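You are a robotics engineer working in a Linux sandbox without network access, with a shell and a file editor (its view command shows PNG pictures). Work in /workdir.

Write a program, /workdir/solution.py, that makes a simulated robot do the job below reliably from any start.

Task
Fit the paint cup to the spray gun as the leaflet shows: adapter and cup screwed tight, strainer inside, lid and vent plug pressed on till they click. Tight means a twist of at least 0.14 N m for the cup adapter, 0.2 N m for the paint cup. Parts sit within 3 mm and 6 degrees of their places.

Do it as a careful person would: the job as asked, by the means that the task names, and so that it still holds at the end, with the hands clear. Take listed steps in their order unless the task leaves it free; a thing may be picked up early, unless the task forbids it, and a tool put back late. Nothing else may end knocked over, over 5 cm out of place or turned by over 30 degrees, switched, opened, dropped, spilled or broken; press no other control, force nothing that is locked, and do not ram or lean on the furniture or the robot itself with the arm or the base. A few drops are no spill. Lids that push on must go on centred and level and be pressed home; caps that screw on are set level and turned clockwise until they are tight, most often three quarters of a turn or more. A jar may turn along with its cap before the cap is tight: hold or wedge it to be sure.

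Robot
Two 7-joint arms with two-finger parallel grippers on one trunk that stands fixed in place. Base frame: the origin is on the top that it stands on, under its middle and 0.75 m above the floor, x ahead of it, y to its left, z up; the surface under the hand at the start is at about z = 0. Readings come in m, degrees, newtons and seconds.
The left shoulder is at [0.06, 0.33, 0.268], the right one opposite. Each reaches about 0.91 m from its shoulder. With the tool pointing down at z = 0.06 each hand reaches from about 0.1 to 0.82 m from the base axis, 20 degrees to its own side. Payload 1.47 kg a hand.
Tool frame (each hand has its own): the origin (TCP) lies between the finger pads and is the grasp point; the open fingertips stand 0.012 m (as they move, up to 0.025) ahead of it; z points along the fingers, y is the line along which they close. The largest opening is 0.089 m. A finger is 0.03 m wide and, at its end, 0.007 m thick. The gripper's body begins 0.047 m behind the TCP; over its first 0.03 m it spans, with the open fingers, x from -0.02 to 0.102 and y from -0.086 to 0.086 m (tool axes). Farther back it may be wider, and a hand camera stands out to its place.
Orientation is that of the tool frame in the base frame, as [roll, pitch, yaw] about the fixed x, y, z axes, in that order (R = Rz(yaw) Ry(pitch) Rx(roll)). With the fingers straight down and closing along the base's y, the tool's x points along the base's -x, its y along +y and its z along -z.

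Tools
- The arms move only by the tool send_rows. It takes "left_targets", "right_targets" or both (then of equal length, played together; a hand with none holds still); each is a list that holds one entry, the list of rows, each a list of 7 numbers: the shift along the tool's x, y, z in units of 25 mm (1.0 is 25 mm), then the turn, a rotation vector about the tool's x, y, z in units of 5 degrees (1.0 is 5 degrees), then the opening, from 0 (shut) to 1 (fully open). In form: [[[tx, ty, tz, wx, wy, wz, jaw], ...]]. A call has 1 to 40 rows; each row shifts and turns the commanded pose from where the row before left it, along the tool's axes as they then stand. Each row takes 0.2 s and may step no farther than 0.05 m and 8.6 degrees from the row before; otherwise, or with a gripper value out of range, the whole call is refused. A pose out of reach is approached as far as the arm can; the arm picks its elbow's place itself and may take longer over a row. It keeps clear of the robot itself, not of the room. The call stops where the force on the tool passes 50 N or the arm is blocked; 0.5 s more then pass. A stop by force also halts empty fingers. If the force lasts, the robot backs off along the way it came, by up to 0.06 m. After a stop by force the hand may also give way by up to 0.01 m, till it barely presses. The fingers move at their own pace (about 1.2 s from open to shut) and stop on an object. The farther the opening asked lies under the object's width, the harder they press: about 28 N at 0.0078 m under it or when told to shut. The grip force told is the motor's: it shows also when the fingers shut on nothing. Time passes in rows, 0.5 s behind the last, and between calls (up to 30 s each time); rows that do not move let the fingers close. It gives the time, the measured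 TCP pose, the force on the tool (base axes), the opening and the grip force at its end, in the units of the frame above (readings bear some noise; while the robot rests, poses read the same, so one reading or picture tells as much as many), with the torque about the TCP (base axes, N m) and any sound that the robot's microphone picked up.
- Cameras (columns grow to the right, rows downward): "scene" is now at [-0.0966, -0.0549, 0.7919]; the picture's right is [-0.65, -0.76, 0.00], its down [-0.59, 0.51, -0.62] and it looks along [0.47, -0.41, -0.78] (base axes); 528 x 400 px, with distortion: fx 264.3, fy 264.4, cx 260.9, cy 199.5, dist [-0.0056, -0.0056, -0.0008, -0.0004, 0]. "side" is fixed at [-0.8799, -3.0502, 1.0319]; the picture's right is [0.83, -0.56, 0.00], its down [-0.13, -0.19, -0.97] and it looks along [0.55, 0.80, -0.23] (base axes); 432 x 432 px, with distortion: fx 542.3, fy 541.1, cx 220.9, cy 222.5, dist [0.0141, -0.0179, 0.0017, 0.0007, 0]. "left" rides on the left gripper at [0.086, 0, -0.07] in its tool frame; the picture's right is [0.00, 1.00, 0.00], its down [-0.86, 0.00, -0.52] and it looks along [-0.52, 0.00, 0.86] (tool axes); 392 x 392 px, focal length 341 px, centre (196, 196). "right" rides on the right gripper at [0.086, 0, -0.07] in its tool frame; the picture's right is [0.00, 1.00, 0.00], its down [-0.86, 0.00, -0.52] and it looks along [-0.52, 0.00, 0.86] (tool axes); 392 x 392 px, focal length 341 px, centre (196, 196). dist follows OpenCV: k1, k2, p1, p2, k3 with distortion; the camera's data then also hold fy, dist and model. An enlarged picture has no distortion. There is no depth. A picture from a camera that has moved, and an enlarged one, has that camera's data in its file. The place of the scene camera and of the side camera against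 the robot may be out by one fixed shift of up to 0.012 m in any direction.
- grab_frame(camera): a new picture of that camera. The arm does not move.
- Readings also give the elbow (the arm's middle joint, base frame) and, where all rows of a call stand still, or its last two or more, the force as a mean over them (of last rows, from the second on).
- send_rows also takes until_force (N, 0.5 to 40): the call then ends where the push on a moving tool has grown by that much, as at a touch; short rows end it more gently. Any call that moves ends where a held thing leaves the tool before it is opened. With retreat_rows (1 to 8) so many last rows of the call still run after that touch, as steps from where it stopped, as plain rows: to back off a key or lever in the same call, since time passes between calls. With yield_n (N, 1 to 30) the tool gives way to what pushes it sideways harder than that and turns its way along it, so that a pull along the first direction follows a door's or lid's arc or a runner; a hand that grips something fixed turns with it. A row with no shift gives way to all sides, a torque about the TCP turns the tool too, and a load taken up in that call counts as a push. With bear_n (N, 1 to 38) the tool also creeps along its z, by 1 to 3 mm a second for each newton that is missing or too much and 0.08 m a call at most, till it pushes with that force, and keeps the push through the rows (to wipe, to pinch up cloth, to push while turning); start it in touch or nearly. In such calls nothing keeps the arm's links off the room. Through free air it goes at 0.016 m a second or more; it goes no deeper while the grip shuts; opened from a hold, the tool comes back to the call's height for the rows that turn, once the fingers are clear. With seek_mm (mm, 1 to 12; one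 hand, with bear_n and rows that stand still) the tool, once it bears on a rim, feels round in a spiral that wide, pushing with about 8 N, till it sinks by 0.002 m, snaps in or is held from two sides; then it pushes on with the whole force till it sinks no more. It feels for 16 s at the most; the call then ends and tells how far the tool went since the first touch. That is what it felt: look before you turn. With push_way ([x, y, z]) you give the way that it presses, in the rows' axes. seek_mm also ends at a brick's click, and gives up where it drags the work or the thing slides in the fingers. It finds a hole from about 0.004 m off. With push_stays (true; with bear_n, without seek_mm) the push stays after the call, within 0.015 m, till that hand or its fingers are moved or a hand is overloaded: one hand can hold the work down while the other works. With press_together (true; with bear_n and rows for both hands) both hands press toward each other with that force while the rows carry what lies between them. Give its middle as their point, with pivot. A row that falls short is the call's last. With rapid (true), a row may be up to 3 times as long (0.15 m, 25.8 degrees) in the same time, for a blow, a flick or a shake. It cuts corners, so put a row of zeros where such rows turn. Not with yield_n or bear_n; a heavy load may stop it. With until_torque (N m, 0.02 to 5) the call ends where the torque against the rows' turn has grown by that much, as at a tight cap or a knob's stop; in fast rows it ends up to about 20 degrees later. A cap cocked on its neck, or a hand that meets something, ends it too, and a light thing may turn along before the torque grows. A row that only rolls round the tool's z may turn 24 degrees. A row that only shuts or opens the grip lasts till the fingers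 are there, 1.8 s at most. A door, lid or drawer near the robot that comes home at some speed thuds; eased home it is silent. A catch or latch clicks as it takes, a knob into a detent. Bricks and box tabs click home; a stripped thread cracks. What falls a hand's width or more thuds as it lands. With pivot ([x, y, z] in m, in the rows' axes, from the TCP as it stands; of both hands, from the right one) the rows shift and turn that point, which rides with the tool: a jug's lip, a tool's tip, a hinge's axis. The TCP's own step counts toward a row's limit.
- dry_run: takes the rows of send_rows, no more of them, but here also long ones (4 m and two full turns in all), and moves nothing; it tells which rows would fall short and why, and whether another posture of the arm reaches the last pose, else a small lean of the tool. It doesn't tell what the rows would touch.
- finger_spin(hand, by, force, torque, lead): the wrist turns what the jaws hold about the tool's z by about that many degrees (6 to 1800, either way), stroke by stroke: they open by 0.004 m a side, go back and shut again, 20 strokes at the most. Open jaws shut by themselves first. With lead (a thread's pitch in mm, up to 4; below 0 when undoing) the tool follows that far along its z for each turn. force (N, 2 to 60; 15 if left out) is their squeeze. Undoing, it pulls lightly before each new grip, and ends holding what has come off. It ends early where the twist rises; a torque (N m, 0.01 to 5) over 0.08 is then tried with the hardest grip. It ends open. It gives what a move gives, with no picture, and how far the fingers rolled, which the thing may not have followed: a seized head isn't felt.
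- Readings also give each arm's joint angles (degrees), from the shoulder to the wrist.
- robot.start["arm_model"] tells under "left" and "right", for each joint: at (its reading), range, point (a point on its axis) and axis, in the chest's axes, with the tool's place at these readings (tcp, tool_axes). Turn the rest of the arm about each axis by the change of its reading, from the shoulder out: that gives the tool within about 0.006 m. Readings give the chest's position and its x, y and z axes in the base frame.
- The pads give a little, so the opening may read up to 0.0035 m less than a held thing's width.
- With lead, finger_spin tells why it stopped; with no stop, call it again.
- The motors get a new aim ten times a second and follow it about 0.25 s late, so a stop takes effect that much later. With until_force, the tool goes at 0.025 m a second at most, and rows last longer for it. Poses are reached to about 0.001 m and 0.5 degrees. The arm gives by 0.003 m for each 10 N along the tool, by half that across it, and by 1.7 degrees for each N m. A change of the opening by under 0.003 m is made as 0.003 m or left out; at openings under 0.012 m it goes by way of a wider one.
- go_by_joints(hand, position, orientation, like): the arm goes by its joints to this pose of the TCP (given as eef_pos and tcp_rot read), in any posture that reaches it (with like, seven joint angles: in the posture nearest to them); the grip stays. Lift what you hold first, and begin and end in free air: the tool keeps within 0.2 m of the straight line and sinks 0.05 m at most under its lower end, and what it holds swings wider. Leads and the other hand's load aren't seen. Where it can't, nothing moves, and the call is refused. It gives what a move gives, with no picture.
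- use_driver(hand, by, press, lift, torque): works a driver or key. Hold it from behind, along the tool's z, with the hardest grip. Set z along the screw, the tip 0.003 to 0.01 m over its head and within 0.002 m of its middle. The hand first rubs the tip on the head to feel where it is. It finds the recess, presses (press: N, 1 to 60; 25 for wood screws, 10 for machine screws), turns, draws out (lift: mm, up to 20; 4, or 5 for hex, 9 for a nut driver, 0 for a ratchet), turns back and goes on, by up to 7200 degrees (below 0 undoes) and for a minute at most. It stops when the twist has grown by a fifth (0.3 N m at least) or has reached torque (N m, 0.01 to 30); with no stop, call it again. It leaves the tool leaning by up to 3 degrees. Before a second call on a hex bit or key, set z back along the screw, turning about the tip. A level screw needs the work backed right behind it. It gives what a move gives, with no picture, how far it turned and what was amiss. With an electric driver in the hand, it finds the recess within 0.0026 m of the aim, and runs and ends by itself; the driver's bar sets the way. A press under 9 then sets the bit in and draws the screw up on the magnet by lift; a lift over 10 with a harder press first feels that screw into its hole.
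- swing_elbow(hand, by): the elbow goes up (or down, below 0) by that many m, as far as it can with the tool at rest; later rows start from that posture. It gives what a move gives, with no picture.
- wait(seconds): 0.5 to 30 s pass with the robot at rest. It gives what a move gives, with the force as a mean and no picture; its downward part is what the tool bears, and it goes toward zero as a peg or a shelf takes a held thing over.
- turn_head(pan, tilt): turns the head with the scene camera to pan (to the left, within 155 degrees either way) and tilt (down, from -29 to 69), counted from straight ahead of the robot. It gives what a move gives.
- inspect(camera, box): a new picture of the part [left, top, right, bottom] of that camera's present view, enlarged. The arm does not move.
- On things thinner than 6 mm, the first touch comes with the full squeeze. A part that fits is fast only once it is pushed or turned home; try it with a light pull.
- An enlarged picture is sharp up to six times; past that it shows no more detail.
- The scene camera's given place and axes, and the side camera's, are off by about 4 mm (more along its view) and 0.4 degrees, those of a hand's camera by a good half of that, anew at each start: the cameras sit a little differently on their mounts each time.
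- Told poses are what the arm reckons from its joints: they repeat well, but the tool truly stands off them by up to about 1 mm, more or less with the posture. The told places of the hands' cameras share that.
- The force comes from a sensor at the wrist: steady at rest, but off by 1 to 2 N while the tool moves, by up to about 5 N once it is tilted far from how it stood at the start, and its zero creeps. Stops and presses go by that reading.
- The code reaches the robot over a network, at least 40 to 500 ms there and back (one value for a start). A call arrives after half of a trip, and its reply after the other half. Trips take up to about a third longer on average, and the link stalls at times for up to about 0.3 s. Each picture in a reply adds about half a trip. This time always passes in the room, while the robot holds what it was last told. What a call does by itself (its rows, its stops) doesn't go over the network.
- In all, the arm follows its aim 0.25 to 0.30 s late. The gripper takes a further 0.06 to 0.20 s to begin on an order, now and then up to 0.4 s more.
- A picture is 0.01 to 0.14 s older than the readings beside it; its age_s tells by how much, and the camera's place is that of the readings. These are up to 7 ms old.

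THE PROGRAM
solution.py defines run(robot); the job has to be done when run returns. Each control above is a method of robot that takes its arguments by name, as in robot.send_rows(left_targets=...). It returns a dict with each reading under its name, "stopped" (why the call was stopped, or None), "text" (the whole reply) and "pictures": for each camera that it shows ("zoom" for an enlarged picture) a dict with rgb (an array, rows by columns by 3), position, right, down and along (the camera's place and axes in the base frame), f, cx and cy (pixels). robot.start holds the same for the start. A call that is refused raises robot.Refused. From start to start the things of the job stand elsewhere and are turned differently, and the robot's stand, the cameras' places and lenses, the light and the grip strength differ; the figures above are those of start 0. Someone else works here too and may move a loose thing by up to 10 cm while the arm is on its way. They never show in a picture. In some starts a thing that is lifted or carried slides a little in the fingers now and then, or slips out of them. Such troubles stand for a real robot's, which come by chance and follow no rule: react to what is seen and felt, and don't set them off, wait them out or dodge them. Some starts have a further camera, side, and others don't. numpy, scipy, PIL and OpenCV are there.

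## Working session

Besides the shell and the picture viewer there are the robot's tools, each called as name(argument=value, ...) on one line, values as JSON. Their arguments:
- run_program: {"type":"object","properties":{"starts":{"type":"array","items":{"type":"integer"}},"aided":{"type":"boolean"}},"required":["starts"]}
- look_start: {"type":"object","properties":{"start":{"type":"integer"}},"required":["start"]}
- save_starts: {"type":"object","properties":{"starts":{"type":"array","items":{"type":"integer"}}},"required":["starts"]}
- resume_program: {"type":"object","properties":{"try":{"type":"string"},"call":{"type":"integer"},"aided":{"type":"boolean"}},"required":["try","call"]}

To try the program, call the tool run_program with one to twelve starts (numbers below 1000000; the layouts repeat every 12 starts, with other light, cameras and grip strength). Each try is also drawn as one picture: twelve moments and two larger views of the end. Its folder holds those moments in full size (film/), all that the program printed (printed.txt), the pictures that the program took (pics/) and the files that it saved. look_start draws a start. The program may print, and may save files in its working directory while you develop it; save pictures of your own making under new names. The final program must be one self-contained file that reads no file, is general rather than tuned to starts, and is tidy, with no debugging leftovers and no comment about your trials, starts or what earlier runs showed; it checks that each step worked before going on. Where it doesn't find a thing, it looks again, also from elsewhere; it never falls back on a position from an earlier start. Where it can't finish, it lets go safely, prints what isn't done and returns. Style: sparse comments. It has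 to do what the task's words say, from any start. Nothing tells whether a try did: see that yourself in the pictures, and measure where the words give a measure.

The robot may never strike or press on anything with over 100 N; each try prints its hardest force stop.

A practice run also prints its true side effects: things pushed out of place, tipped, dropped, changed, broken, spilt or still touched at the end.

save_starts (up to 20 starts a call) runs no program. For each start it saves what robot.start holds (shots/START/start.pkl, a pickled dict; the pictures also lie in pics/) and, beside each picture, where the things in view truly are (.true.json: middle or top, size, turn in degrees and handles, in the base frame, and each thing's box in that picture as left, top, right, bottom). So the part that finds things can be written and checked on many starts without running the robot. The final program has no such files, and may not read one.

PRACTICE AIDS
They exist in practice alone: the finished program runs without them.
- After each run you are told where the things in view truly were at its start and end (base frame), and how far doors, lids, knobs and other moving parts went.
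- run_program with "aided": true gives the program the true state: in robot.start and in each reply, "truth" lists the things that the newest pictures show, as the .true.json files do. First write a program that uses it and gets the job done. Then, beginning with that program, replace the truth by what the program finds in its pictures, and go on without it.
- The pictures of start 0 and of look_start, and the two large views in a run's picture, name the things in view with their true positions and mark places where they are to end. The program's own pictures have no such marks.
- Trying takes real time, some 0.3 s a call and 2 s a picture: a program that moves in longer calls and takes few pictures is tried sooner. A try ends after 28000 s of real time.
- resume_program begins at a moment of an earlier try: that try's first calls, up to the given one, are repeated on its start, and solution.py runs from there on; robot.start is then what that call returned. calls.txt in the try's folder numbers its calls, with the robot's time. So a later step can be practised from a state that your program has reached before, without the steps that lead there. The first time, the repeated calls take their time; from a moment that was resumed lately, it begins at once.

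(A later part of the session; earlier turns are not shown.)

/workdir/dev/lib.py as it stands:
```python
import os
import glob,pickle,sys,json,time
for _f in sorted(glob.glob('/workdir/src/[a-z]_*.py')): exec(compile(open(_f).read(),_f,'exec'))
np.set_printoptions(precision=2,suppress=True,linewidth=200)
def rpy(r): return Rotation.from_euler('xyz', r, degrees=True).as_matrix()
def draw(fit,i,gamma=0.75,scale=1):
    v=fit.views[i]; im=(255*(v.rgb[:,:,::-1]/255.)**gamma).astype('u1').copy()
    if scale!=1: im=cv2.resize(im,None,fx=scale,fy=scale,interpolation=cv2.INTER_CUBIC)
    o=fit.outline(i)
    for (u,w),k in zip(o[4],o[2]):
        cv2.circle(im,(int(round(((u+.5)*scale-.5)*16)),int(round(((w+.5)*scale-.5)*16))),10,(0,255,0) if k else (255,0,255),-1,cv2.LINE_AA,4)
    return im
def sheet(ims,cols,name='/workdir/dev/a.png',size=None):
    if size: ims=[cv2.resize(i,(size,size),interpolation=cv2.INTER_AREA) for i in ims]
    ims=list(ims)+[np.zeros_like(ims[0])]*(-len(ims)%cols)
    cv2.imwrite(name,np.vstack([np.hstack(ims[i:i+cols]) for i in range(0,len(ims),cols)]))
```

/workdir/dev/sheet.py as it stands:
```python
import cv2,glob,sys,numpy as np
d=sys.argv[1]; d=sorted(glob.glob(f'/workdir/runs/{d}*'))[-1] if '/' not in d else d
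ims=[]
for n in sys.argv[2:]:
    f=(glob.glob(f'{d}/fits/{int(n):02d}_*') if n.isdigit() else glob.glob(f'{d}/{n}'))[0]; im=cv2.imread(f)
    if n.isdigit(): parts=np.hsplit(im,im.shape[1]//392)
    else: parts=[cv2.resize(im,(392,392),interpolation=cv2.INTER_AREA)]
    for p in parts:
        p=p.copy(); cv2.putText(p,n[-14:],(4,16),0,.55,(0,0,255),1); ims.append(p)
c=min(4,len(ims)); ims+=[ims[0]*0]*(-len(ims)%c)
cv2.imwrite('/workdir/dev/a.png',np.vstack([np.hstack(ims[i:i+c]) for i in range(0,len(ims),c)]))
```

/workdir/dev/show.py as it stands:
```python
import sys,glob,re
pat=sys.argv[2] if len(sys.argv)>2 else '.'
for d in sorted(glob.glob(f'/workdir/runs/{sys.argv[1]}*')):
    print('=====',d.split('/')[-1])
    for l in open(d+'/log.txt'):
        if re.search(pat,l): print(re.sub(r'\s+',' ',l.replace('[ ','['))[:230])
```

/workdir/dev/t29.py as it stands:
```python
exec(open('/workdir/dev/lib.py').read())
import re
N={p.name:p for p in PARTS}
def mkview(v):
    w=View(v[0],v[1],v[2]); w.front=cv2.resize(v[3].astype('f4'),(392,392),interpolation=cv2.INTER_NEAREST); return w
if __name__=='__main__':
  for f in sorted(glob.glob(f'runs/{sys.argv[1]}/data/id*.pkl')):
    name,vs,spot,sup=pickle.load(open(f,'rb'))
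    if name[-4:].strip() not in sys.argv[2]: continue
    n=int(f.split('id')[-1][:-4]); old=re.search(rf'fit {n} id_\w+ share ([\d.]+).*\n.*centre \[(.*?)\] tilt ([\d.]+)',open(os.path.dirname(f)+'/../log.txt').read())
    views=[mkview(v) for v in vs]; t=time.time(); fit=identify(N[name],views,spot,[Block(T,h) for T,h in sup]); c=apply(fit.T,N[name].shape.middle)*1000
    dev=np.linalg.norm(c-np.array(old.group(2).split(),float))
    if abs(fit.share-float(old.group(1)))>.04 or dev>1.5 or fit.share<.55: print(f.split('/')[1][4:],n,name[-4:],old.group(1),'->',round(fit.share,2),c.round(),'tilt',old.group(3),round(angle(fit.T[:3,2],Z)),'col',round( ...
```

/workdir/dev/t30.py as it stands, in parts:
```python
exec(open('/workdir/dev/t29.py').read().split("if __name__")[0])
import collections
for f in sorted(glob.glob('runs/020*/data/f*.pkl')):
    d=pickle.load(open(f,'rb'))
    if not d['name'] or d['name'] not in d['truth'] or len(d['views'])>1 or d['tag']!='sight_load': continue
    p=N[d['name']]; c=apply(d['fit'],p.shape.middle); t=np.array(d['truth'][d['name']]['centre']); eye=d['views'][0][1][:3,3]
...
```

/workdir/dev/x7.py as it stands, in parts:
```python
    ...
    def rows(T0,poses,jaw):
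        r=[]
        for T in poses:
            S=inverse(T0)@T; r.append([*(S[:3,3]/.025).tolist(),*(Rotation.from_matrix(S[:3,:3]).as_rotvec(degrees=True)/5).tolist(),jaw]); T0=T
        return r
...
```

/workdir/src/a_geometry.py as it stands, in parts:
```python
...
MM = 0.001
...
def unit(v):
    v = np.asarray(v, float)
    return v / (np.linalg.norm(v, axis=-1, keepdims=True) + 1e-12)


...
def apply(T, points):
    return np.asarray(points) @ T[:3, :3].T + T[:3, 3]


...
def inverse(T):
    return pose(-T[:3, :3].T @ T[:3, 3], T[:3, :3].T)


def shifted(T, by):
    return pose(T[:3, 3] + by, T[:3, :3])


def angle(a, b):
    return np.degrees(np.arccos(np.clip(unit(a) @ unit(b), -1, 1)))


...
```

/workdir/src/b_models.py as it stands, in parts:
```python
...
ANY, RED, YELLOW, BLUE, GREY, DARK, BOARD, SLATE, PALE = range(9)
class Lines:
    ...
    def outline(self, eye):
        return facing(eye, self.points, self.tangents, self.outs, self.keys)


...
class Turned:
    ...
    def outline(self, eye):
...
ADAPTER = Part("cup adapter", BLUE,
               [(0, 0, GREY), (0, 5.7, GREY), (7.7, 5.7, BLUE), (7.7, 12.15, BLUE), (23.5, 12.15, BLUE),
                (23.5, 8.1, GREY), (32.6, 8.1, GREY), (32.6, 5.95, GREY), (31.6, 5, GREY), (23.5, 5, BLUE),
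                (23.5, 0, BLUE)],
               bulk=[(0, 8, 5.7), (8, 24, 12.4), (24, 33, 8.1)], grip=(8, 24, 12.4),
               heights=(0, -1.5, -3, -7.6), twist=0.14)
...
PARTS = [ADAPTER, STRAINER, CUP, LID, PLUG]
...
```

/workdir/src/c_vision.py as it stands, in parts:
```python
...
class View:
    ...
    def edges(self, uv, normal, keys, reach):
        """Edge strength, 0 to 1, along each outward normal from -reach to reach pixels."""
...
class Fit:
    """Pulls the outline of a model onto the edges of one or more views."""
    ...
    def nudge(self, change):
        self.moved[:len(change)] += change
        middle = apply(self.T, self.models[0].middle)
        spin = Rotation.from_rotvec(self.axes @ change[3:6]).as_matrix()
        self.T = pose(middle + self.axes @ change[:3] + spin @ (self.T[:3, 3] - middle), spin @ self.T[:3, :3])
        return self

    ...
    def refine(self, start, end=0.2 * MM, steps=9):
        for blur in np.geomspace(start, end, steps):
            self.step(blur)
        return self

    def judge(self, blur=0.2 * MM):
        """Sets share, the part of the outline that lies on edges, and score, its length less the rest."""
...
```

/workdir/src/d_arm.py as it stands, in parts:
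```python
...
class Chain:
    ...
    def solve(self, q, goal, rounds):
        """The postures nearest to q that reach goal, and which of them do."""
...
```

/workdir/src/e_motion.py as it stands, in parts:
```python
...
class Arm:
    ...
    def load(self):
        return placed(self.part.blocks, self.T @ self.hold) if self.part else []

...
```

View /workdir/dev/a.png

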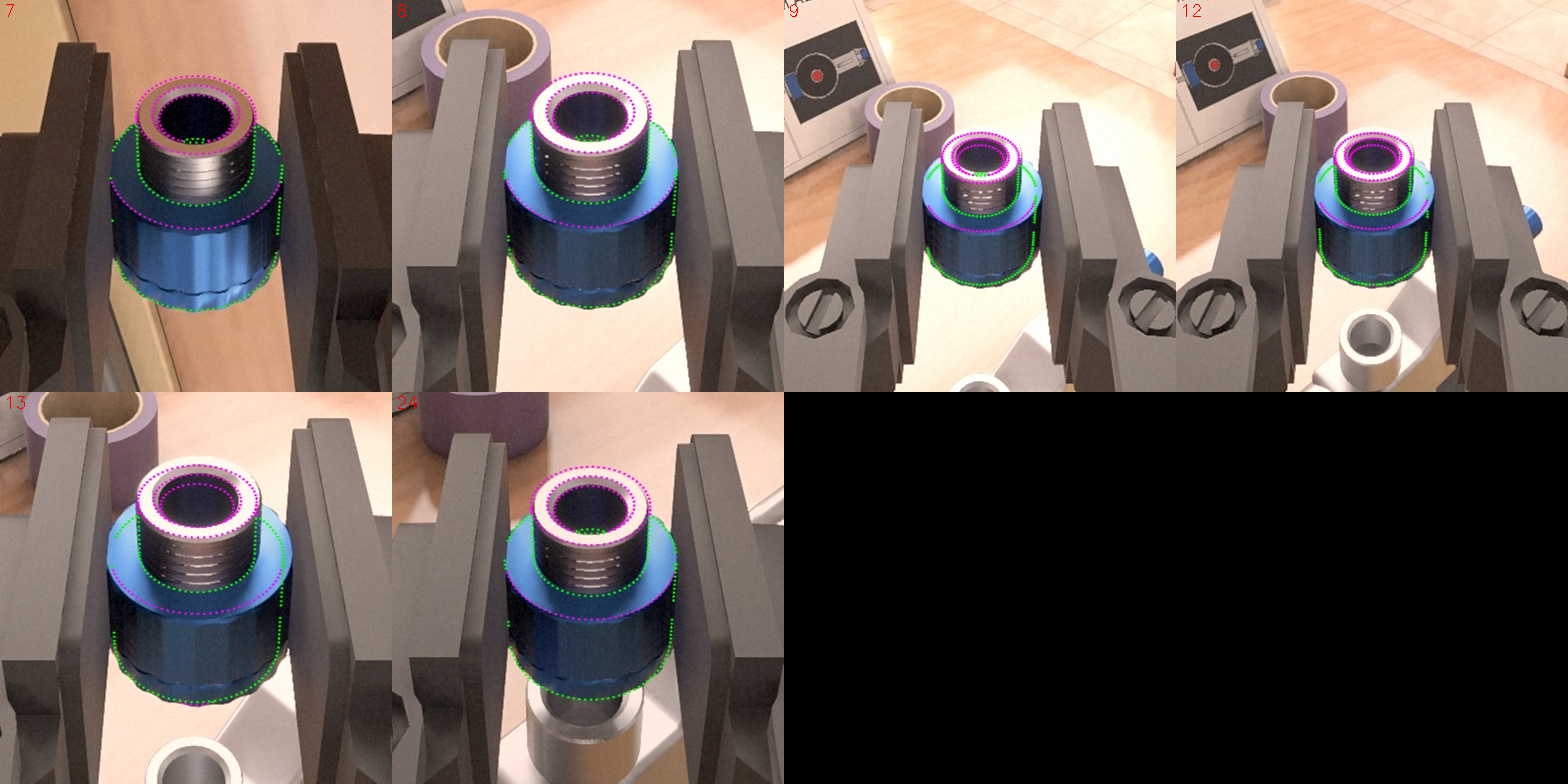

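View /workdir/dev/b.png

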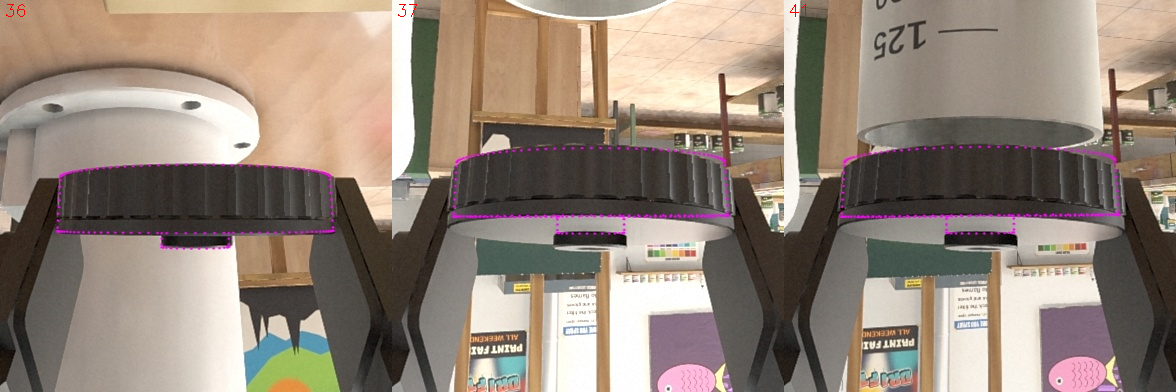

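```bash
cd /workdir && cat > dev/t31.py <<'EOF'
exec(open('/workdir/dev/t29.py').read().split("if __name__")[0])
def hits(fit,key):
    v=fit.views[0]; _,_,keys,lengths,uv,flat,scale,_=fit.outline(0)
    reach=int(max(0.2*MM*scale.mean(),1)); s=v.edges(uv,flat,keys,reach)[0]*np.exp(-0.5*(np.arange(-reach,reach+1)/(0.8*reach+0.5))**2)
    m=v.maps[key]; m=(m-m.min())/np.ptp(m)
    im=cv2.resize(np.dstack([m*255]*3).astype('u1'),None,fx=2,fy=2)
    for (u,w),h in zip(uv,s.max(1)): cv2.circle(im,(int(2*u+1),int(2*w+1)),2,(0,int(255*h),int(255*(1-h))),-1)
    return im
d=pickle.load(open('runs/020_start8/data/f13.pkl','rb')); d0=pickle.load(open('runs/020_start8/data/f11.pkl','rb'))
v=mkview(d['views'][0]); sp=np.array([1.5*MM,.3*MM,1.5*MM,.3,3,.3])
a=Fit(ADAPTER.shape,[v],d['fit'],sp).judge(); b=Fit(ADAPTER.shape,[v],d0['fit'],sp,d['axes']).refine(MM).judge()
print(a.share,b.share)
sheet([hits(a,BLUE),hits(b,BLUE)],2)
EOF
python dev/t31.py
```

```text
0.5082896088966034 0.5148752845403801
```

View /workdir/dev/a.png

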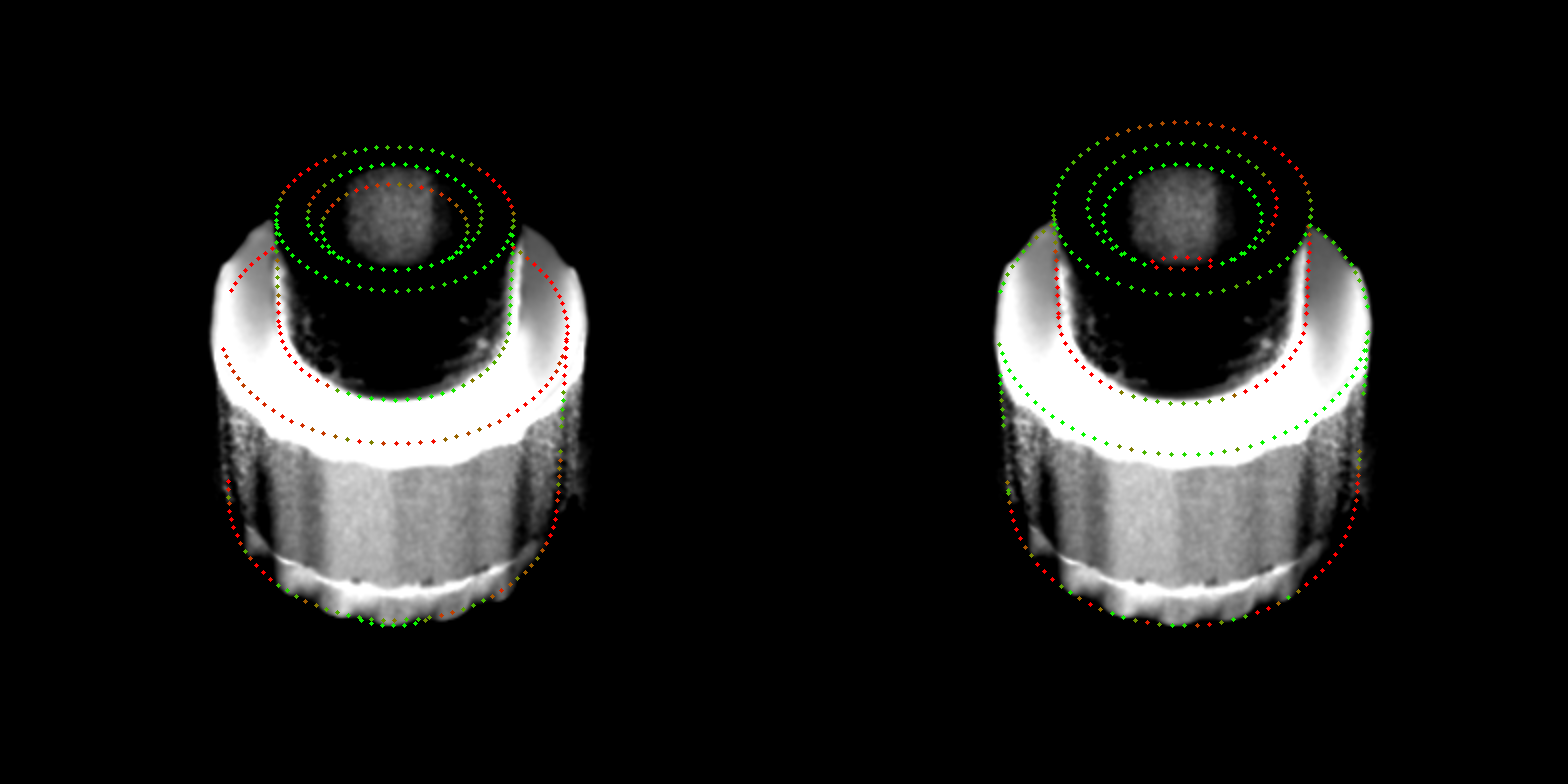

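```bash
cd /workdir && cat > dev/t32.py <<'EOF'
# profile offsets from many single views
exec(open('/workdir/dev/t29.py').read().split("if __name__")[0])
import collections
part=PARTS[int(sys.argv[1])]; m=part.shape
acc=collections.defaultdict(list)
for f in sorted(glob.glob('runs/020*/data/f*.pkl')):
    d=pickle.load(open(f,'rb'))
    if d['name']!=part.name or len(d['views'])>1 or d['tag'] not in('sight_load',) or part.name not in d['truth']: continue
    c=apply(d['fit'],m.middle); t=np.array(d['truth'][d['name']]['centre'])
    if np.linalg.norm(c-t)>1.3*MM: continue
    v=mkview(d['views'][0]); fit=Fit(m,[v],d['fit'],np.array([.2*MM]*3+[.5]*3)).refine(.4*MM,steps=3)
    P,Nn,K,L,uv,fl,sc,stx=fit.outline(0); reach=int(.8*MM*sc.mean())
    Lc=apply(inverse(fit.T),P); Nl=Nn@fit.T[:3,:3]; zr=np.c_[Lc[:,2],np.hypot(Lc[:,0],Lc[:,1])]*1000; rad=(unit(Lc*[1,1,0])*Nl).sum(1)
    for name,keys in (('own',K),('any',K*0)):
        s,raw=v.edges(uv,fl,keys,reach); off=(raw.argmax(1)-reach)/stx*1000; w=s.max(1)
        for (z,r),o,ww,a,b,k in zip(zr,off,w,rad,Nl[:,2],K):
            j=np.flatnonzero((abs(m.z*1000-z)<.01)&(abs(m.r*1000-r)<.01))
            tag=('ring',round(z,1),round(r,2)) if len(j) else ('side',round(float(m.z[m.z*1000<z].max()*1000),1),0)
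            acc[tag,int(k),name].append((o,ww,a,b))
for k,v in sorted(acc.items()):
    v=np.array(v)
    if len(v)<60: continue
    o,w,A=v[:,0],v[:,1]**2,v[:,2:]; x=np.zeros(2)
    for _ in range(20): ww=w/(.04+(o-A@x)**2); x=np.linalg.solve((A.T*ww)@A+5*np.eye(2),(A.T*ww)@o)
    print(k,len(v),'strength %.2f'%v[:,1].mean(),'dr,dz',x,'within.25 %.2f'%((abs(o-A@x)<.25)*v[:,1]).mean())
EOF
for i in 0 1 2 3 4; do echo part $i; python dev/t32.py $i; done
```

```text
part 0
(('ring', np.float64(7.7), np.float64(12.15)), 3, 'any') 1387 strength 0.94 dr,dz [0.32 0.28] within.25 0.64
(('ring', np.float64(7.7), np.float64(12.15)), 3, 'own') 1387 strength 0.80 dr,dz [-0.07 -0.06] within.25 0.55
(('ring', np.float64(23.5), np.float64(5.0)), 3, 'any') 237 strength 0.96 dr,dz [ 0.19 -0.56] within.25 0.77
(('ring', np.float64(23.5), np.float64(5.0)), 3, 'own') 237 strength 0.38 dr,dz [0.05 0.2 ] within.25 0.29
(('ring', np.float64(23.5), np.float64(8.1)), 3, 'any') 971 strength 0.89 dr,dz [-0.23  0.11] within.25 0.77
(('ring', np.float64(23.5), np.float64(8.1)), 3, 'own') 971 strength 0.71 dr,dz [-0.53 -0.08] within.25 0.63
(('ring', np.float64(23.5), np.float64(12.15)), 0, 'any') 1261 strength 0.94 dr,dz [ 0.01 -0.46] within.25 0.62
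(('ring', np.float64(23.5), np.float64(12.15)), 0, 'own') 1261 strength 0.94 dr,dz [ 0.01 -0.46] within.25 0.62
(('ring', np.float64(23.5), np.float64(12.15)), 3, 'any') 820 strength 0.96 dr,dz [ 0.08 -0.02] within.25 0.87
(('ring', np.float64(23.5), np.float64(12.15)), 3, 'own') 820 strength 0.93 dr,dz [ 0.15 -0.24] within.25 0.80
(('ring', np.float64(31.6), np.float64(5.0)), 0, 'any') 955 strength 0.99 dr,dz [0.02 0.02] within.25 0.94
(('ring', np.float64(31.6), np.float64(5.0)), 0, 'own') 955 strength 0.99 dr,dz [0.02 0.02] within.25 0.94
(('ring', np.float64(31.6), np.float64(5.0)), 3, 'any') 173 strength 0.99 dr,dz [-0.14 -0.07] within.25 0.99
(('ring', np.float64(31.6), np.float64(5.0)), 3, 'own') 173 strength 0.98 dr,dz [-0.04  0.07] within.25 0.98
(('ring', np.float64(32.6), np.float64(5.95)), 0, 'any') 1475 strength 0.79 dr,dz [-0.3   0.28] within.25 0.46
(('ring', np.float64(32.6), np.float64(5.95)), 0, 'own') 1475 strength 0.79 dr,dz [-0.3   0.28] within.25 0.46
(('ring', np.float64(32.6), np.float64(8.1)), 0, 'any') 1918 strength 0.86 dr,dz [-0.1  -0.43] within.25 0.59
(('ring', np.float64(32.6), np.float64(8.1)), 0, 'own') 1918 strength 0.86 dr,dz [-0.1  -0.43] within.25 0.59
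(('ring', np.float64(32.6), np.float64(8.1)), 3, 'any') 192 strength 0.98 dr,dz [-0.02 -0.16] within.25 0.80
(('ring', np.float64(32.6), np.float64(8.1)), 3, 'own') 192 strength 0.94 dr,dz [ 0.   -0.52] within.25 0.93
(('side', 7.7, 0), 3, 'any') 523 strength 0.97 dr,dz [0.14 0.  ] within.25 0.57
(('side', 7.7, 0), 3, 'own') 523 strength 0.83 dr,dz [0.14 0.  ] within.25 0.55
(('side', 23.5, 0), 0, 'any') 62 strength 0.89 dr,dz [-0.26  0.  ] within.25 0.56
(('side', 23.5, 0), 0, 'own') 62 strength 0.89 dr,dz [-0.26  0.  ] within.25 0.56
(('side', 23.5, 0), 3, 'any') 678 strength 0.96 dr,dz [-0.1  0. ] within.25 0.81
(('side', 23.5, 0), 3, 'own') 678 strength 0.87 dr,dz [-0.08 -0.  ] within.25 0.67
part 1
(('ring', np.float64(1.0), np.float64(4.45)), 0, 'any') 476 strength 0.86 dr,dz [-0.08 -0.14] within.25 0.70
(('ring', np.float64(1.0), np.float64(4.45)), 0, 'own') 476 strength 0.86 dr,dz [-0.08 -0.14] within.25 0.70
(('ring', np.float64(19.1), np.float64(6.75)), 2, 'any') 412 strength 0.97 dr,dz [ 0.02 -0.05] within.25 0.80
(('ring', np.float64(19.1), np.float64(6.75)), 2, 'own') 412 strength 0.97 dr,dz [0.11 0.13] within.25 0.89
(('ring', np.float64(20.4), np.float64(5.45)), 0, 'any') 464 strength 0.96 dr,dz [0.16 0.16] within.25 0.43
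(('ring', np.float64(20.4), np.float64(5.45)), 0, 'own') 464 strength 0.96 dr,dz [0.16 0.16] within.25 0.43
(('ring', np.float64(20.4), np.float64(6.75)), 0, 'any') 403 strength 0.97 dr,dz [-0.21  0.35] within.25 0.63
(('ring', np.float64(20.4), np.float64(6.75)), 0, 'own') 403 strength 0.97 dr,dz [-0.21  0.35] within.25 0.63
(('ring', np.float64(32.5), np.float64(5.45)), 0, 'any') 437 strength 0.93 dr,dz [-0.07 -0.05] within.25 0.66
(('ring', np.float64(32.5), np.float64(5.45)), 0, 'own') 437 strength 0.93 dr,dz [-0.07 -0.05] within.25 0.66
(('ring', np.float64(32.5), np.float64(5.45)), 2, 'any') 434 strength 0.94 dr,dz [ 0.17 -0.1 ] within.25 0.76
(('ring', np.float64(32.5), np.float64(5.45)), 2, 'own') 434 strength 0.64 dr,dz [ 0.01 -0.04] within.25 0.60
(('side', 1.0, 0), 0, 'any') 738 strength 0.88 dr,dz [-0.05  0.  ] within.25 0.47
(('side', 1.0, 0), 0, 'own') 738 strength 0.88 dr,dz [-0.05  0.  ] within.25 0.47
part 2
(('ring', np.float64(14.0), np.float64(8.0)), 0, 'any') 465 strength 0.92 dr,dz [ 0.54 -1.62] within.25 0.64
(('ring', np.float64(14.0), np.float64(8.0)), 0, 'own') 465 strength 0.92 dr,dz [ 0.54 -1.62] within.25 0.64
(('ring', np.float64(27.8), np.float64(28.1)), 0, 'any') 676 strength 0.84 dr,dz [-0.02 -0.07] within.25 0.74
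(('ring', np.float64(27.8), np.float64(28.1)), 0, 'own') 676 strength 0.84 dr,dz [-0.02 -0.07] within.25 0.74
(('ring', np.float64(28.0), np.float64(26.0)), 0, 'any') 1324 strength 0.70 dr,dz [0.02 0.96] within.25 0.57
(('ring', np.float64(28.0), np.float64(26.0)), 0, 'own') 1324 strength 0.70 dr,dz [0.02 0.96] within.25 0.57
(('ring', np.float64(83.9), np.float64(26.0)), 0, 'any') 2263 strength 0.74 dr,dz [0.03 0.  ] within.25 0.72
(('ring', np.float64(83.9), np.float64(26.0)), 0, 'own') 2263 strength 0.74 dr,dz [0.03 0.  ] within.25 0.72
(('ring', np.float64(83.9), np.float64(28.1)), 0, 'any') 2369 strength 0.81 dr,dz [-0.02  0.01] within.25 0.75
(('ring', np.float64(83.9), np.float64(28.1)), 0, 'own') 2369 strength 0.81 dr,dz [-0.02  0.01] within.25 0.75
(('side', 28.0, 0), 0, 'any') 1489 strength 0.93 dr,dz [-0.01  0.  ] within.25 0.85
(('side', 28.0, 0), 0, 'own') 1489 strength 0.93 dr,dz [-0.01  0.  ] within.25 0.85
part 3
(('ring', np.float64(-0.0), np.float64(30.1)), 0, 'any') 887 strength 0.93 dr,dz [0.16 0.37] within.25 0.63
(('ring', np.float64(-0.0), np.float64(30.1)), 0, 'own') 887 strength 0.93 dr,dz [0.16 0.37] within.25 0.63
(('ring', np.float64(9.0), np.float64(3.2)), 0, 'any') 124 strength 0.91 dr,dz [ 0.36 -0.25] within.25 0.57
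(('ring', np.float64(9.0), np.float64(3.2)), 0, 'own') 124 strength 0.91 dr,dz [ 0.36 -0.25] within.25 0.57
(('ring', np.float64(11.4), np.float64(7.55)), 0, 'any') 334 strength 0.77 dr,dz [0.14 0.5 ] within.25 0.59
(('ring', np.float64(11.4), np.float64(7.55)), 0, 'own') 334 strength 0.77 dr,dz [0.14 0.5 ] within.25 0.59
(('ring', np.float64(11.4), np.float64(30.1)), 0, 'any') 2814 strength 0.89 dr,dz [-0.03  0.04] within.25 0.72
(('ring', np.float64(11.4), np.float64(30.1)), 0, 'own') 2814 strength 0.89 dr,dz [-0.03  0.04] within.25 0.72
(('ring', np.float64(13.9), np.float64(3.2)), 0, 'any') 324 strength 0.89 dr,dz [ 0.15 -0.13] within.25 0.57
(('ring', np.float64(13.9), np.float64(3.2)), 0, 'own') 324 strength 0.89 dr,dz [ 0.15 -0.13] within.25 0.57
(('ring', np.float64(15.0), np.float64(4.3)), 0, 'any') 448 strength 0.80 dr,dz [-0.08  0.03] within.25 0.49
(('ring', np.float64(15.0), np.float64(4.3)), 0, 'own') 448 strength 0.80 dr,dz [-0.08  0.03] within.25 0.49
(('ring', np.float64(15.0), np.float64(7.55)), 0, 'any') 812 strength 0.61 dr,dz [ 0.12 -0.77] within.25 0.47
(('ring', np.float64(15.0), np.float64(7.55)), 0, 'own') 812 strength 0.61 dr,dz [ 0.12 -0.77] within.25 0.47
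(('side', 0.0, 0), 0, 'any') 240 strength 0.97 dr,dz [ 0.26 -0.  ] within.25 0.64
(('side', 0.0, 0), 0, 'own') 240 strength 0.97 dr,dz [ 0.26 -0.  ] within.25 0.64
(('side', 9.0, 0), 0, 'any') 80 strength 0.96 dr,dz [-0.11  0.  ] within.25 0.60
(('side', 9.0, 0), 0, 'own') 80 strength 0.96 dr,dz [-0.11  0.  ] within.25 0.60
(('side', 11.4, 0), 0, 'any') 112 strength 0.74 dr,dz [ 0. -0.] within.25 0.43
(('side', 11.4, 0), 0, 'own') 112 strength 0.74 dr,dz [ 0. -0.] within.25 0.43
part 4
(('ring', np.float64(-0.0), np.float64(3.0)), 1, 'any') 216 strength 0.96 dr,dz [-0.15  0.69] within.25 0.83
(('ring', np.float64(-0.0), np.float64(3.0)), 1, 'own') 216 strength 0.92 dr,dz [-0.21  0.63] within.25 0.82
(('ring', np.float64(7.2), np.float64(7.37)), 0, 'any') 202 strength 0.95 dr,dz [ 0.17 -0.17] within.25 0.73
(('ring', np.float64(7.2), np.float64(7.37)), 0, 'own') 202 strength 0.95 dr,dz [ 0.17 -0.17] within.25 0.73
(('ring', np.float64(7.2), np.float64(7.37)), 1, 'any') 424 strength 0.96 dr,dz [0.07 0.09] within.25 0.92
(('ring', np.float64(7.2), np.float64(7.37)), 1, 'own') 424 strength 0.91 dr,dz [-0.    0.06] within.25 0.88
(('ring', np.float64(17.7), np.float64(7.37)), 0, 'any') 433 strength 0.86 dr,dz [0.18 0.17] within.25 0.73
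(('ring', np.float64(17.7), np.float64(7.37)), 0, 'own') 433 strength 0.86 dr,dz [0.18 0.17] within.25 0.73
(('ring', np.float64(17.7), np.float64(7.37)), 1, 'any') 346 strength 0.97 dr,dz [-0.22  0.47] within.25 0.82
(('ring', np.float64(17.7), np.float64(7.37)), 1, 'own') 346 strength 0.92 dr,dz [-0.21  0.3 ] within.25 0.81
(('ring', np.float64(19.0), np.float64(6.3)), 0, 'any') 664 strength 0.95 dr,dz [0.25 0.39] within.25 0.83
(('ring', np.float64(19.0), np.float64(6.3)), 0, 'own') 664 strength 0.95 dr,dz [0.25 0.39] within.25 0.83
(('ring', np.float64(19.0), np.float64(6.3)), 1, 'any') 302 strength 0.97 dr,dz [ 0.35 -0.33] within.25 0.95
(('ring', np.float64(19.0), np.float64(6.3)), 1, 'own') 302 strength 0.93 dr,dz [ 0.25 -0.31] within.25 0.92
(('side', 0.0, 0), 0, 'any') 60 strength 0.92 dr,dz [-0.01 -0.  ] within.25 0.65
(('side', 0.0, 0), 0, 'own') 60 strength 0.92 dr,dz [-0.01 -0.  ] within.25 0.65
(('side', 17.7, 0), 1, 'any') 92 strength 0.97 dr,dz [0.04 0.03] within.25 0.97
(('side', 17.7, 0), 1, 'own') 92 strength 0.94 dr,dz [0.01 0.  ] within.25 0.94
```

```bash
cd /workdir && cat > dev/t33.py <<'EOF'
# in-hand benchmark: margin of right over wrong hypotheses
exec(open('/workdir/dev/t29.py').read().split("if __name__")[0])
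import collections, multiprocessing as mp
cv2.setNumThreads(1)
VAR=sys.argv[2] if len(sys.argv)>2 else ''
if VAR: exec(open(f'/workdir/dev/{VAR}.py').read()); N={p.name:p for p in PARTS}
def one(f):
    d=pickle.load(open(f,'rb'))
    if d['name'] not in N or str(PARTS.index(N[d['name']])) not in sys.argv[1] or d['tag']!='sight_load' or d['name'] not in d['truth']: return
    part=N[d['name']]; m=part.shape; t=np.array(d['truth'][d['name']]['centre']); ax=d['axes']; v=mkview(d['views'][0]); P=d['fit']
    e=apply(P,m.middle)-t; ok=np.linalg.norm(e)<1.6*MM
    if not ok: P=shifted(P,-ax@((e@ax)*[1,0,1]))
    if Fit(m,[v],P,np.ones(6)).judge().length<part.width: return
    u=unit(t-v.eye); al=(u@ax)*[1,0,1]; ac=np.cross(al,Y); rows=[]
    for a,c,tl in itertools.product((-8,0,8),(-3,0,3),(-12,0,12)):
        fit=Fit(m,[v],P,[8*MM,.3*MM,8*MM,.3,12,.3],ax).nudge(np.array([*(al*a+ac*c)*MM,0,np.radians(tl),0])).refine(2*MM,steps=8).judge()
        er=(apply(fit.T,m.middle)-t)*1000; rows.append((fit.share,fit.score*1000,np.linalg.norm(er),angle(fit.T[:3,2],P[:3,2])*ok,er@u))
    r=np.array(rows); right=(r[:,2]<2.2)&(r[:,3]<4); wrong=(r[:,2]>3.5)|(r[:,3]>7)
    b=r[r[:,0].argmax()]
    return f[9:],part.name,r[right,0].max(initial=0),r[wrong,0].max(initial=0),right.mean(),b[4],b[2],b[3]
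with mp.Pool(2) as pool: R=[r for r in pool.map(one,sorted(glob.glob('runs/020*/data/f*.pkl'))) if r]
for n in N:
    rr=[r for r in R if r[1]==n]
    if not rr: continue
    a=np.array([r[2:] for r in rr]); mg=a[:,0]-a[:,1]
    print(n,len(a),'share min/med %.2f %.2f'%(a[:,0].min(),np.median(a[:,0])),'wrong med/max %.2f %.2f'%(np.median(a[:,1]),a[:,1].max()),'margin q',np.quantile(mg,[0,.1,.5]),'basin %.2f'%a[:,2].mean(),'along %.2f sd %.2f'%(np.median(a[:,3]),a[:,3].std()),'tilt rms %.1f'%np.sqrt((a[:,5]**2).mean()))
    print('    ',[(r[0].replace('/data/','').replace('.pkl','')[5:],round(float(r[2]),2),round(float(r[3]),2)) for r in sorted(rr,key=lambda r:r[2]-r[3])[:4]])
EOF
export OMP_NUM_THREADS=1 OPENBLAS_NUM_THREADS=1; time python dev/t33.py 01234
```

```text
cup adapter 48 share min/med 0.49 0.62 wrong med/max 0.50 0.65 margin q [-0.01  0.    0.13] basin 0.44 along -0.38 sd 2.23 tilt rms 0.4
     [('8f27', 0.51, 0.52), ('8f21', 0.51, 0.51), ('8f29', 0.51, 0.52), ('8f16', 0.5, 0.5)]
paint strainer 33 share min/med 0.00 0.79 wrong med/max 0.75 0.84 margin q [-0.81 -0.65  0.03] basin 0.18 along 0.10 sd 2.22 tilt rms 3.1
     [('8f46', 0.0, 0.81), ('4f16', 0.0, 0.75), ('4f18', 0.0, 0.75), ('3f16', 0.0, 0.66)]
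paint cup 32 share min/med 0.71 0.79 wrong med/max 0.50 0.68 margin q [0.19 0.23 0.28] basin 0.35 along -0.49 sd 0.29 tilt rms 0.1
     [('0f23', 0.81, 0.62), ('1f23', 0.76, 0.54), ('2f27', 0.79, 0.57), ('1f27', 0.85, 0.63)]
cup lid 36 share min/med 0.75 0.83 wrong med/max 0.53 0.81 margin q [0.06 0.09 0.29] basin 0.62 along -0.38 sd 0.76 tilt rms 0.3
     [('3f35', 0.86, 0.8), ('5f50', 0.83, 0.77), ('5f53', 0.83, 0.76), ('10f36', 0.89, 0.81)]
vent plug 24 share min/med 0.69 0.77 wrong med/max 0.71 0.78 margin q [0.01 0.02 0.07] basin 0.67 along 0.04 sd 0.73 tilt rms 1.5
     [('1f49', 0.79, 0.78), ('1f40', 0.77, 0.75), ('3f42', 0.75, 0.73), ('1f48', 0.75, 0.73)]
real	0m45.723s
user	1m25.033s
sys	0m0.546s
```

```bash
cd /workdir && cat > dev/t34.py <<'EOF'
exec(open('/workdir/dev/t29.py').read().split("if __name__")[0])
for run in sorted(glob.glob('runs/01[5-9]*')+glob.glob('runs/020*')):
    last=None
    for f in sorted(glob.glob(run+'/data/f*.pkl')):
        d=pickle.load(open(f,'rb'))
        if d['tag']=='pick': last=None
        if d['tag']!='sight_load' or d['name'] not in d.get('truth',{}): continue
        R=d['axes']; eye=d['views'][0][1][:3,3]; t=d['truth'][d['name']]; c=(np.array(t['centre'])-eye)@R*1000; a=d['fit'][:3,2]@R
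        lean=np.degrees(np.arctan2(a[0],-a[2]))
        now=(c,-R[2],lean,d['name'],t['tilt'],angle(d['fit'][:3,2],Z))
        if last and last[3]==now[3] and (np.linalg.norm(c-last[0])>1.9 or abs(lean-last[2])>3): print(f[5:].replace('/data/',' '),d['name'],'shift',(c-last[0]).round(1),'lean %.0f->%.0f'%(last[2],lean),'grav',last[1],now[1],'tilt true/fit',now[4],round(now[5]))
        last=now
EOF
python dev/t34.py
```

```text
019_start0 f09.pkl cup adapter shift [-10.4  -0.4   0.1] lean 89->87 grav [ 0.02 -0.17  0.98] [-1.    0.    0.01] tilt true/fit 1 2
019_start0 f10.pkl cup adapter shift [ 0. -0. -0.] lean 87->99 grav [-1.    0.    0.01] [-1.    0.    0.01] tilt true/fit 1 10
019_start0 f12.pkl cup adapter shift [-6.  -0.3 -0.4] lean 99->92 grav [-1.    0.    0.01] [-1.    0.    0.01] tilt true/fit 1 3
019_start0 f13.pkl cup adapter shift [0. 0. 0.] lean 92->89 grav [-1.    0.    0.01] [-1.    0.    0.01] tilt true/fit 1 0
019_start1 f11.pkl cup adapter shift [-1.9  1.3  0.6] lean -91->-92 grav [-0.02  0.01  1.  ] [ 1.   -0.   -0.01] tilt true/fit 1 1
020_start1 f08.pkl cup adapter shift [-2.7 -0.8  0.1] lean 76->73 grav [ 0.27 -0.    0.96] [-0.97 -0.    0.24] tilt true/fit 2 4
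020_start1 f32.pkl cup lid shift [-1.5  0.1 -1.2] lean 15->11 grav [-0.45  0.    0.89] [-0.26 -0.    0.97] tilt true/fit 5 4
020_start1 f35.pkl cup lid shift [ 0.5  0.6 -0.1] lean 10->6 grav [-0.26 -0.    0.97] [-0.17 -0.    0.99] tilt true/fit 4 4
020_start10 f19.pkl paint strainer shift [-3.   0.6  0.6] lean 91->91 grav [-0.13 -0.    0.99] [-1.    0.01 -0.01] tilt true/fit 0 0
020_start10 f37.pkl cup lid shift [ 1.7 -0.2 -1.6] lean -46->-46 grav [ 0.56 -0.04  0.83] [0.72 0.   0.7 ] tilt true/fit 7 1
020_start2 f36.pkl cup lid shift [-0.2  0.3 -0.3] lean 1->7 grav [-0.02  0.    1.  ] [-0.03  0.01  1.  ] tilt true/fit 5 5
020_start8 f13.pkl cup adapter shift [-0. -0. -0.] lean 90->95 grav [-1.    0.   -0.03] [-1.    0.   -0.03] tilt true/fit 2 4
020_start8 f23.pkl cup adapter shift [-0.1 -0.  -0.1] lean 95->91 grav [-1.   -0.01 -0.09] [-1.   -0.   -0.09] tilt true/fit 6 5
020_start8 f26.pkl cup adapter shift [-0.1  0.2 -0.1] lean 91->95 grav [-1.   -0.01 -0.01] [-1.   -0.01 -0.01] tilt true/fit 1 5
```

```bash
cd /workdir && python dev/show.py 020 'touch.*load|done insert' | sed 's/ F \[.*//; s/\[[0-9]* [0-9]*s\] //' | tr '\n' ' ' | sed 's/=====/\n/g; s/touch {} load//g; s/== done//g'
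```

```text
 020_start0  [0.6 -0.22 -3.63]  insert   [0.28 -0.34 6.06]  insert   [0.04 0.83 21.26]  insert   [-0.35 0.51 93.14]  insert  
 020_start1  [0.39 -0.07 -2.53]  insert   [0.07 0.38 21.48]  [-0.34 0.29 4.9 ]  insert   [-0.22 0.8 20.94]  insert   [-0.19 -0.04 92.42]  insert   [147.18 -61.93 -160.08]  [-0.06 0.35 100.54]  insert  
 020_start10  [105.58 -111.63 -149.48]  [0.45 0.03 -2.43]  insert   [0.29 0.48 5.27]  insert   [0.24 0.23 24.23]  [0.04 0.9 24.59]  insert   [0.09 0.29 95.26]  [0.09 0.09 95.06]  [0.15 0.19 94.97]  [0.25 -0.11 94.77]  insert   [101.69 -89.07 -161.08]  [ 0.22 0.46 101.02]  insert  
 020_start11 
 020_start2  [-0.35 0.07 -1.97]  insert   [-0.37 0.13 5.68]  insert   [-0.17 0.52 24.22]  [-0.38 -0.08 20.92]  insert   [-0.2 0.34 99.28]  [-0.13 0.33 93.19]  insert  
 020_start3  [-0.03 -0.16 -3.11]  insert   [0.71 0.18 5.78]  insert   [-0.24 0.34 20.84]  insert   [0.2 -0.23 92.34]  insert   [-0.13 0.22 100.36]  insert  
 020_start4  [0.26 0.43 -1.85]  insert   [-0.58 0.31 8.22]  [-0.7 0.49 8.22]  insert   [-0.07 0.25 21.7 ]  insert   [0.15 0.38 93.17]  insert  
 020_start5  [0.49 0.09 -2.23]  insert   [0.11 0.27 21.82]  [0.15 0.36 21.32]  [-0.34 -0.42 5.24]  insert   [0.48 -0.01 25.11]  [0.58 -0.36 24.41]  insert   [-0.29 -0.42 92.28]  insert   [ 67.84 99.4 -160.76]  [ 0.01 -0.41 105.23]  [-0.15 0.12 105.69] touch {'bear_n': 6, 'seek_mm': 3} load [ 2.72 -3.29 102. ]  insert  
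 020_start7 
 020_start8  [-0.28 0.11 -5.1 ]  insert   [-0.23 0.38 -0.51]  [-0.46 -0.22 -2.81]  insert   [0.32 0.21 14.76]  [-0.3 -0.52 7.3 ]  insert   [0.48 -0.02 21.19]  insert   [0.03 0.83 93.4 ]  insert   [127.16 -102.62 -159.6 ]  [-0.1 0.27 100.97]  insert  
 020_start9 
```

```bash
cd /workdir && python dev/show.py 020_start5 '^\[8[3-9][0-9]|^\[9' | cut -c1-260; python dev/sheet.py 020_start5 63 64 65 66 67 68
```

```text
===== 020_start5
[834 1191s] fit 61 sight_load share 0.69 [0.69] [199.14 -237.22 69.93] z[0.87 -0.5 -0.04] moved [-0.48 -0.19 0.78] [-0. 1.91 -0.1 ] 
[834 1191s] centre [207.36 -241.97 69.54] tilt 92.3 truth [207. -242. 70.] 91 
[834 1191s] == done pick vent plug 
[841 1205s] joint miss [-6.67 -1.24 7.27 -0.05 -0.84 -1.54 -0.23] 
[842 1207s] joint miss [-6.15 1. 5.85 -0.01 0.49 1.16 0.08] 
[847 1212s] fit 62 sight_load share 0.72 [0.72] [334.16 -284.48 335.8 ] z[0.01 0.01 1. ] moved [0.02 -0.14 0.26] [-0. 0.75 -0.04] 
[847 1212s] centre [334.21 -284.37 345.3 ] tilt 0.7 truth [334. -285. 345.] 1 
[847 1212s] vantage None 
[852 1219s] fit 63 sight_stack share 0.83 [0.83] [334.08 -284.33 175.91] z[0. 0. 1.] moved [-0.19 0.76 -0.09] [-0.04 0.03 0. ] 
[856 1223s] fit 64 sight_load share 0.72 [0.72] [334.37 -285.68 335.58] z[0. 0.02 1. ] moved [0.12 -0.02 0.03] [-0. 0.41 -0.01] 
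[856 1223s] centre [334.41 -285.5 345.07] tilt 1.1 truth [334. -286. 345.] 1 
[860 1228s] fit 65 sight_load share 0.88 [0.88] [333.52 -284.56 287.63] z[0. 0.01 1. ] moved [-0.06 0.06 -0.13] [-0. 0.16 -0. ] 
[860 1228s] centre [333.55 -284.49 297.13] tilt 0.5 truth [334. -285. 297.] 2 
[864 1232s] touch {} load [ 0.01 -0.41 105.23] F [3. 4.4 3.8] M [-0.46 0.08 0.24] 
[868 1236s] fit 66 sight_load share 0.56 [0.56] [334.24 -283.88 287.94] z[0. 0. 1.] moved [0.37 0.21 0.47] [-0. 0.35 -0.01] 
[868 1236s] centre [334.29 -283.87 297.44] tilt 0.3 truth [333. -284. 297.] 2 
[872 1241s] touch {} load [-0.15 0.12 105.69] F [3.2 4.2 4. ] M [-0.44 0.08 0.3 ] 
[873 1258s] send_rows stopped: stopped in row 3 (right hand): it sank and bears again, or is held from two sides; the commanded pose is now t 
[873 1258s] touch {'bear_n': 6, 'seek_mm': 3} load [ 2.72 -3.29 102. ] F [6.3 0. 3.3] M [-0.54 0.05 0.16] 
[873 1258s] text: time: 1453.6 | the right tool went since the first touch: [0.0012, 0.0037, -0.0034] | stopped in row 3 (right hand): it sank and bears again, or is held from two sides; the commanded pose is now the measured one 
[876 1261s] == done insert 
[889 1271s] fit 67 check_on_gun share 0.60 [0.6] [336.69 -284.21 276.47] z[0.01 -0.02 1. ] moved [2.66 -0.19 0.46] [1.37 0.61 -0. ] 
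[889 1271s] centre [336.79 -284.44 285.96] tilt 1.5 truth [337. -285. 286.] 0 
[892 1276s] touch {} tip [ 0.49 -0.58 119.64] F [-0.8 0.1 0.5] M [-0.05 -0.12 -0.03] 
[893 1279s] touch {'bear_n': 14} tip [-0.4 -1.73 119.14] F [-1.1 0.6 13.8] M [-0.04 -0.09 -0.03] 
[894 1282s] touch {'bear_n': 22} tip [ 0.06 -1.76 118.85] F [-0.6 -0.1 22. ] M [-0.02 -0.09 -0.03] 
[895 1287s] send_rows heard snap 
[895 1287s] touch {'bear_n': 30} tip [ 0.03 -1.98 117.55] F [-1.2 -0.7 30.8] M [-0.06 -0.08 -0.03] 
[901 1293s] fit 68 check_on_gun share 0.66 [0.66] [336.81 -284.08 275.5 ] z[0.01 -0.02 1. ] moved [0.1 0.18 0.5 ] [1.08 0.55 0. ] 
[901 1293s] centre [336.9 -284.26 285. ] tilt 1.2 truth [337. -285. 285.] 0 
[901 1293s] == done fasten vent plug 
[901 1293s] saved s901.pkl 
[905 1296s] end 
```

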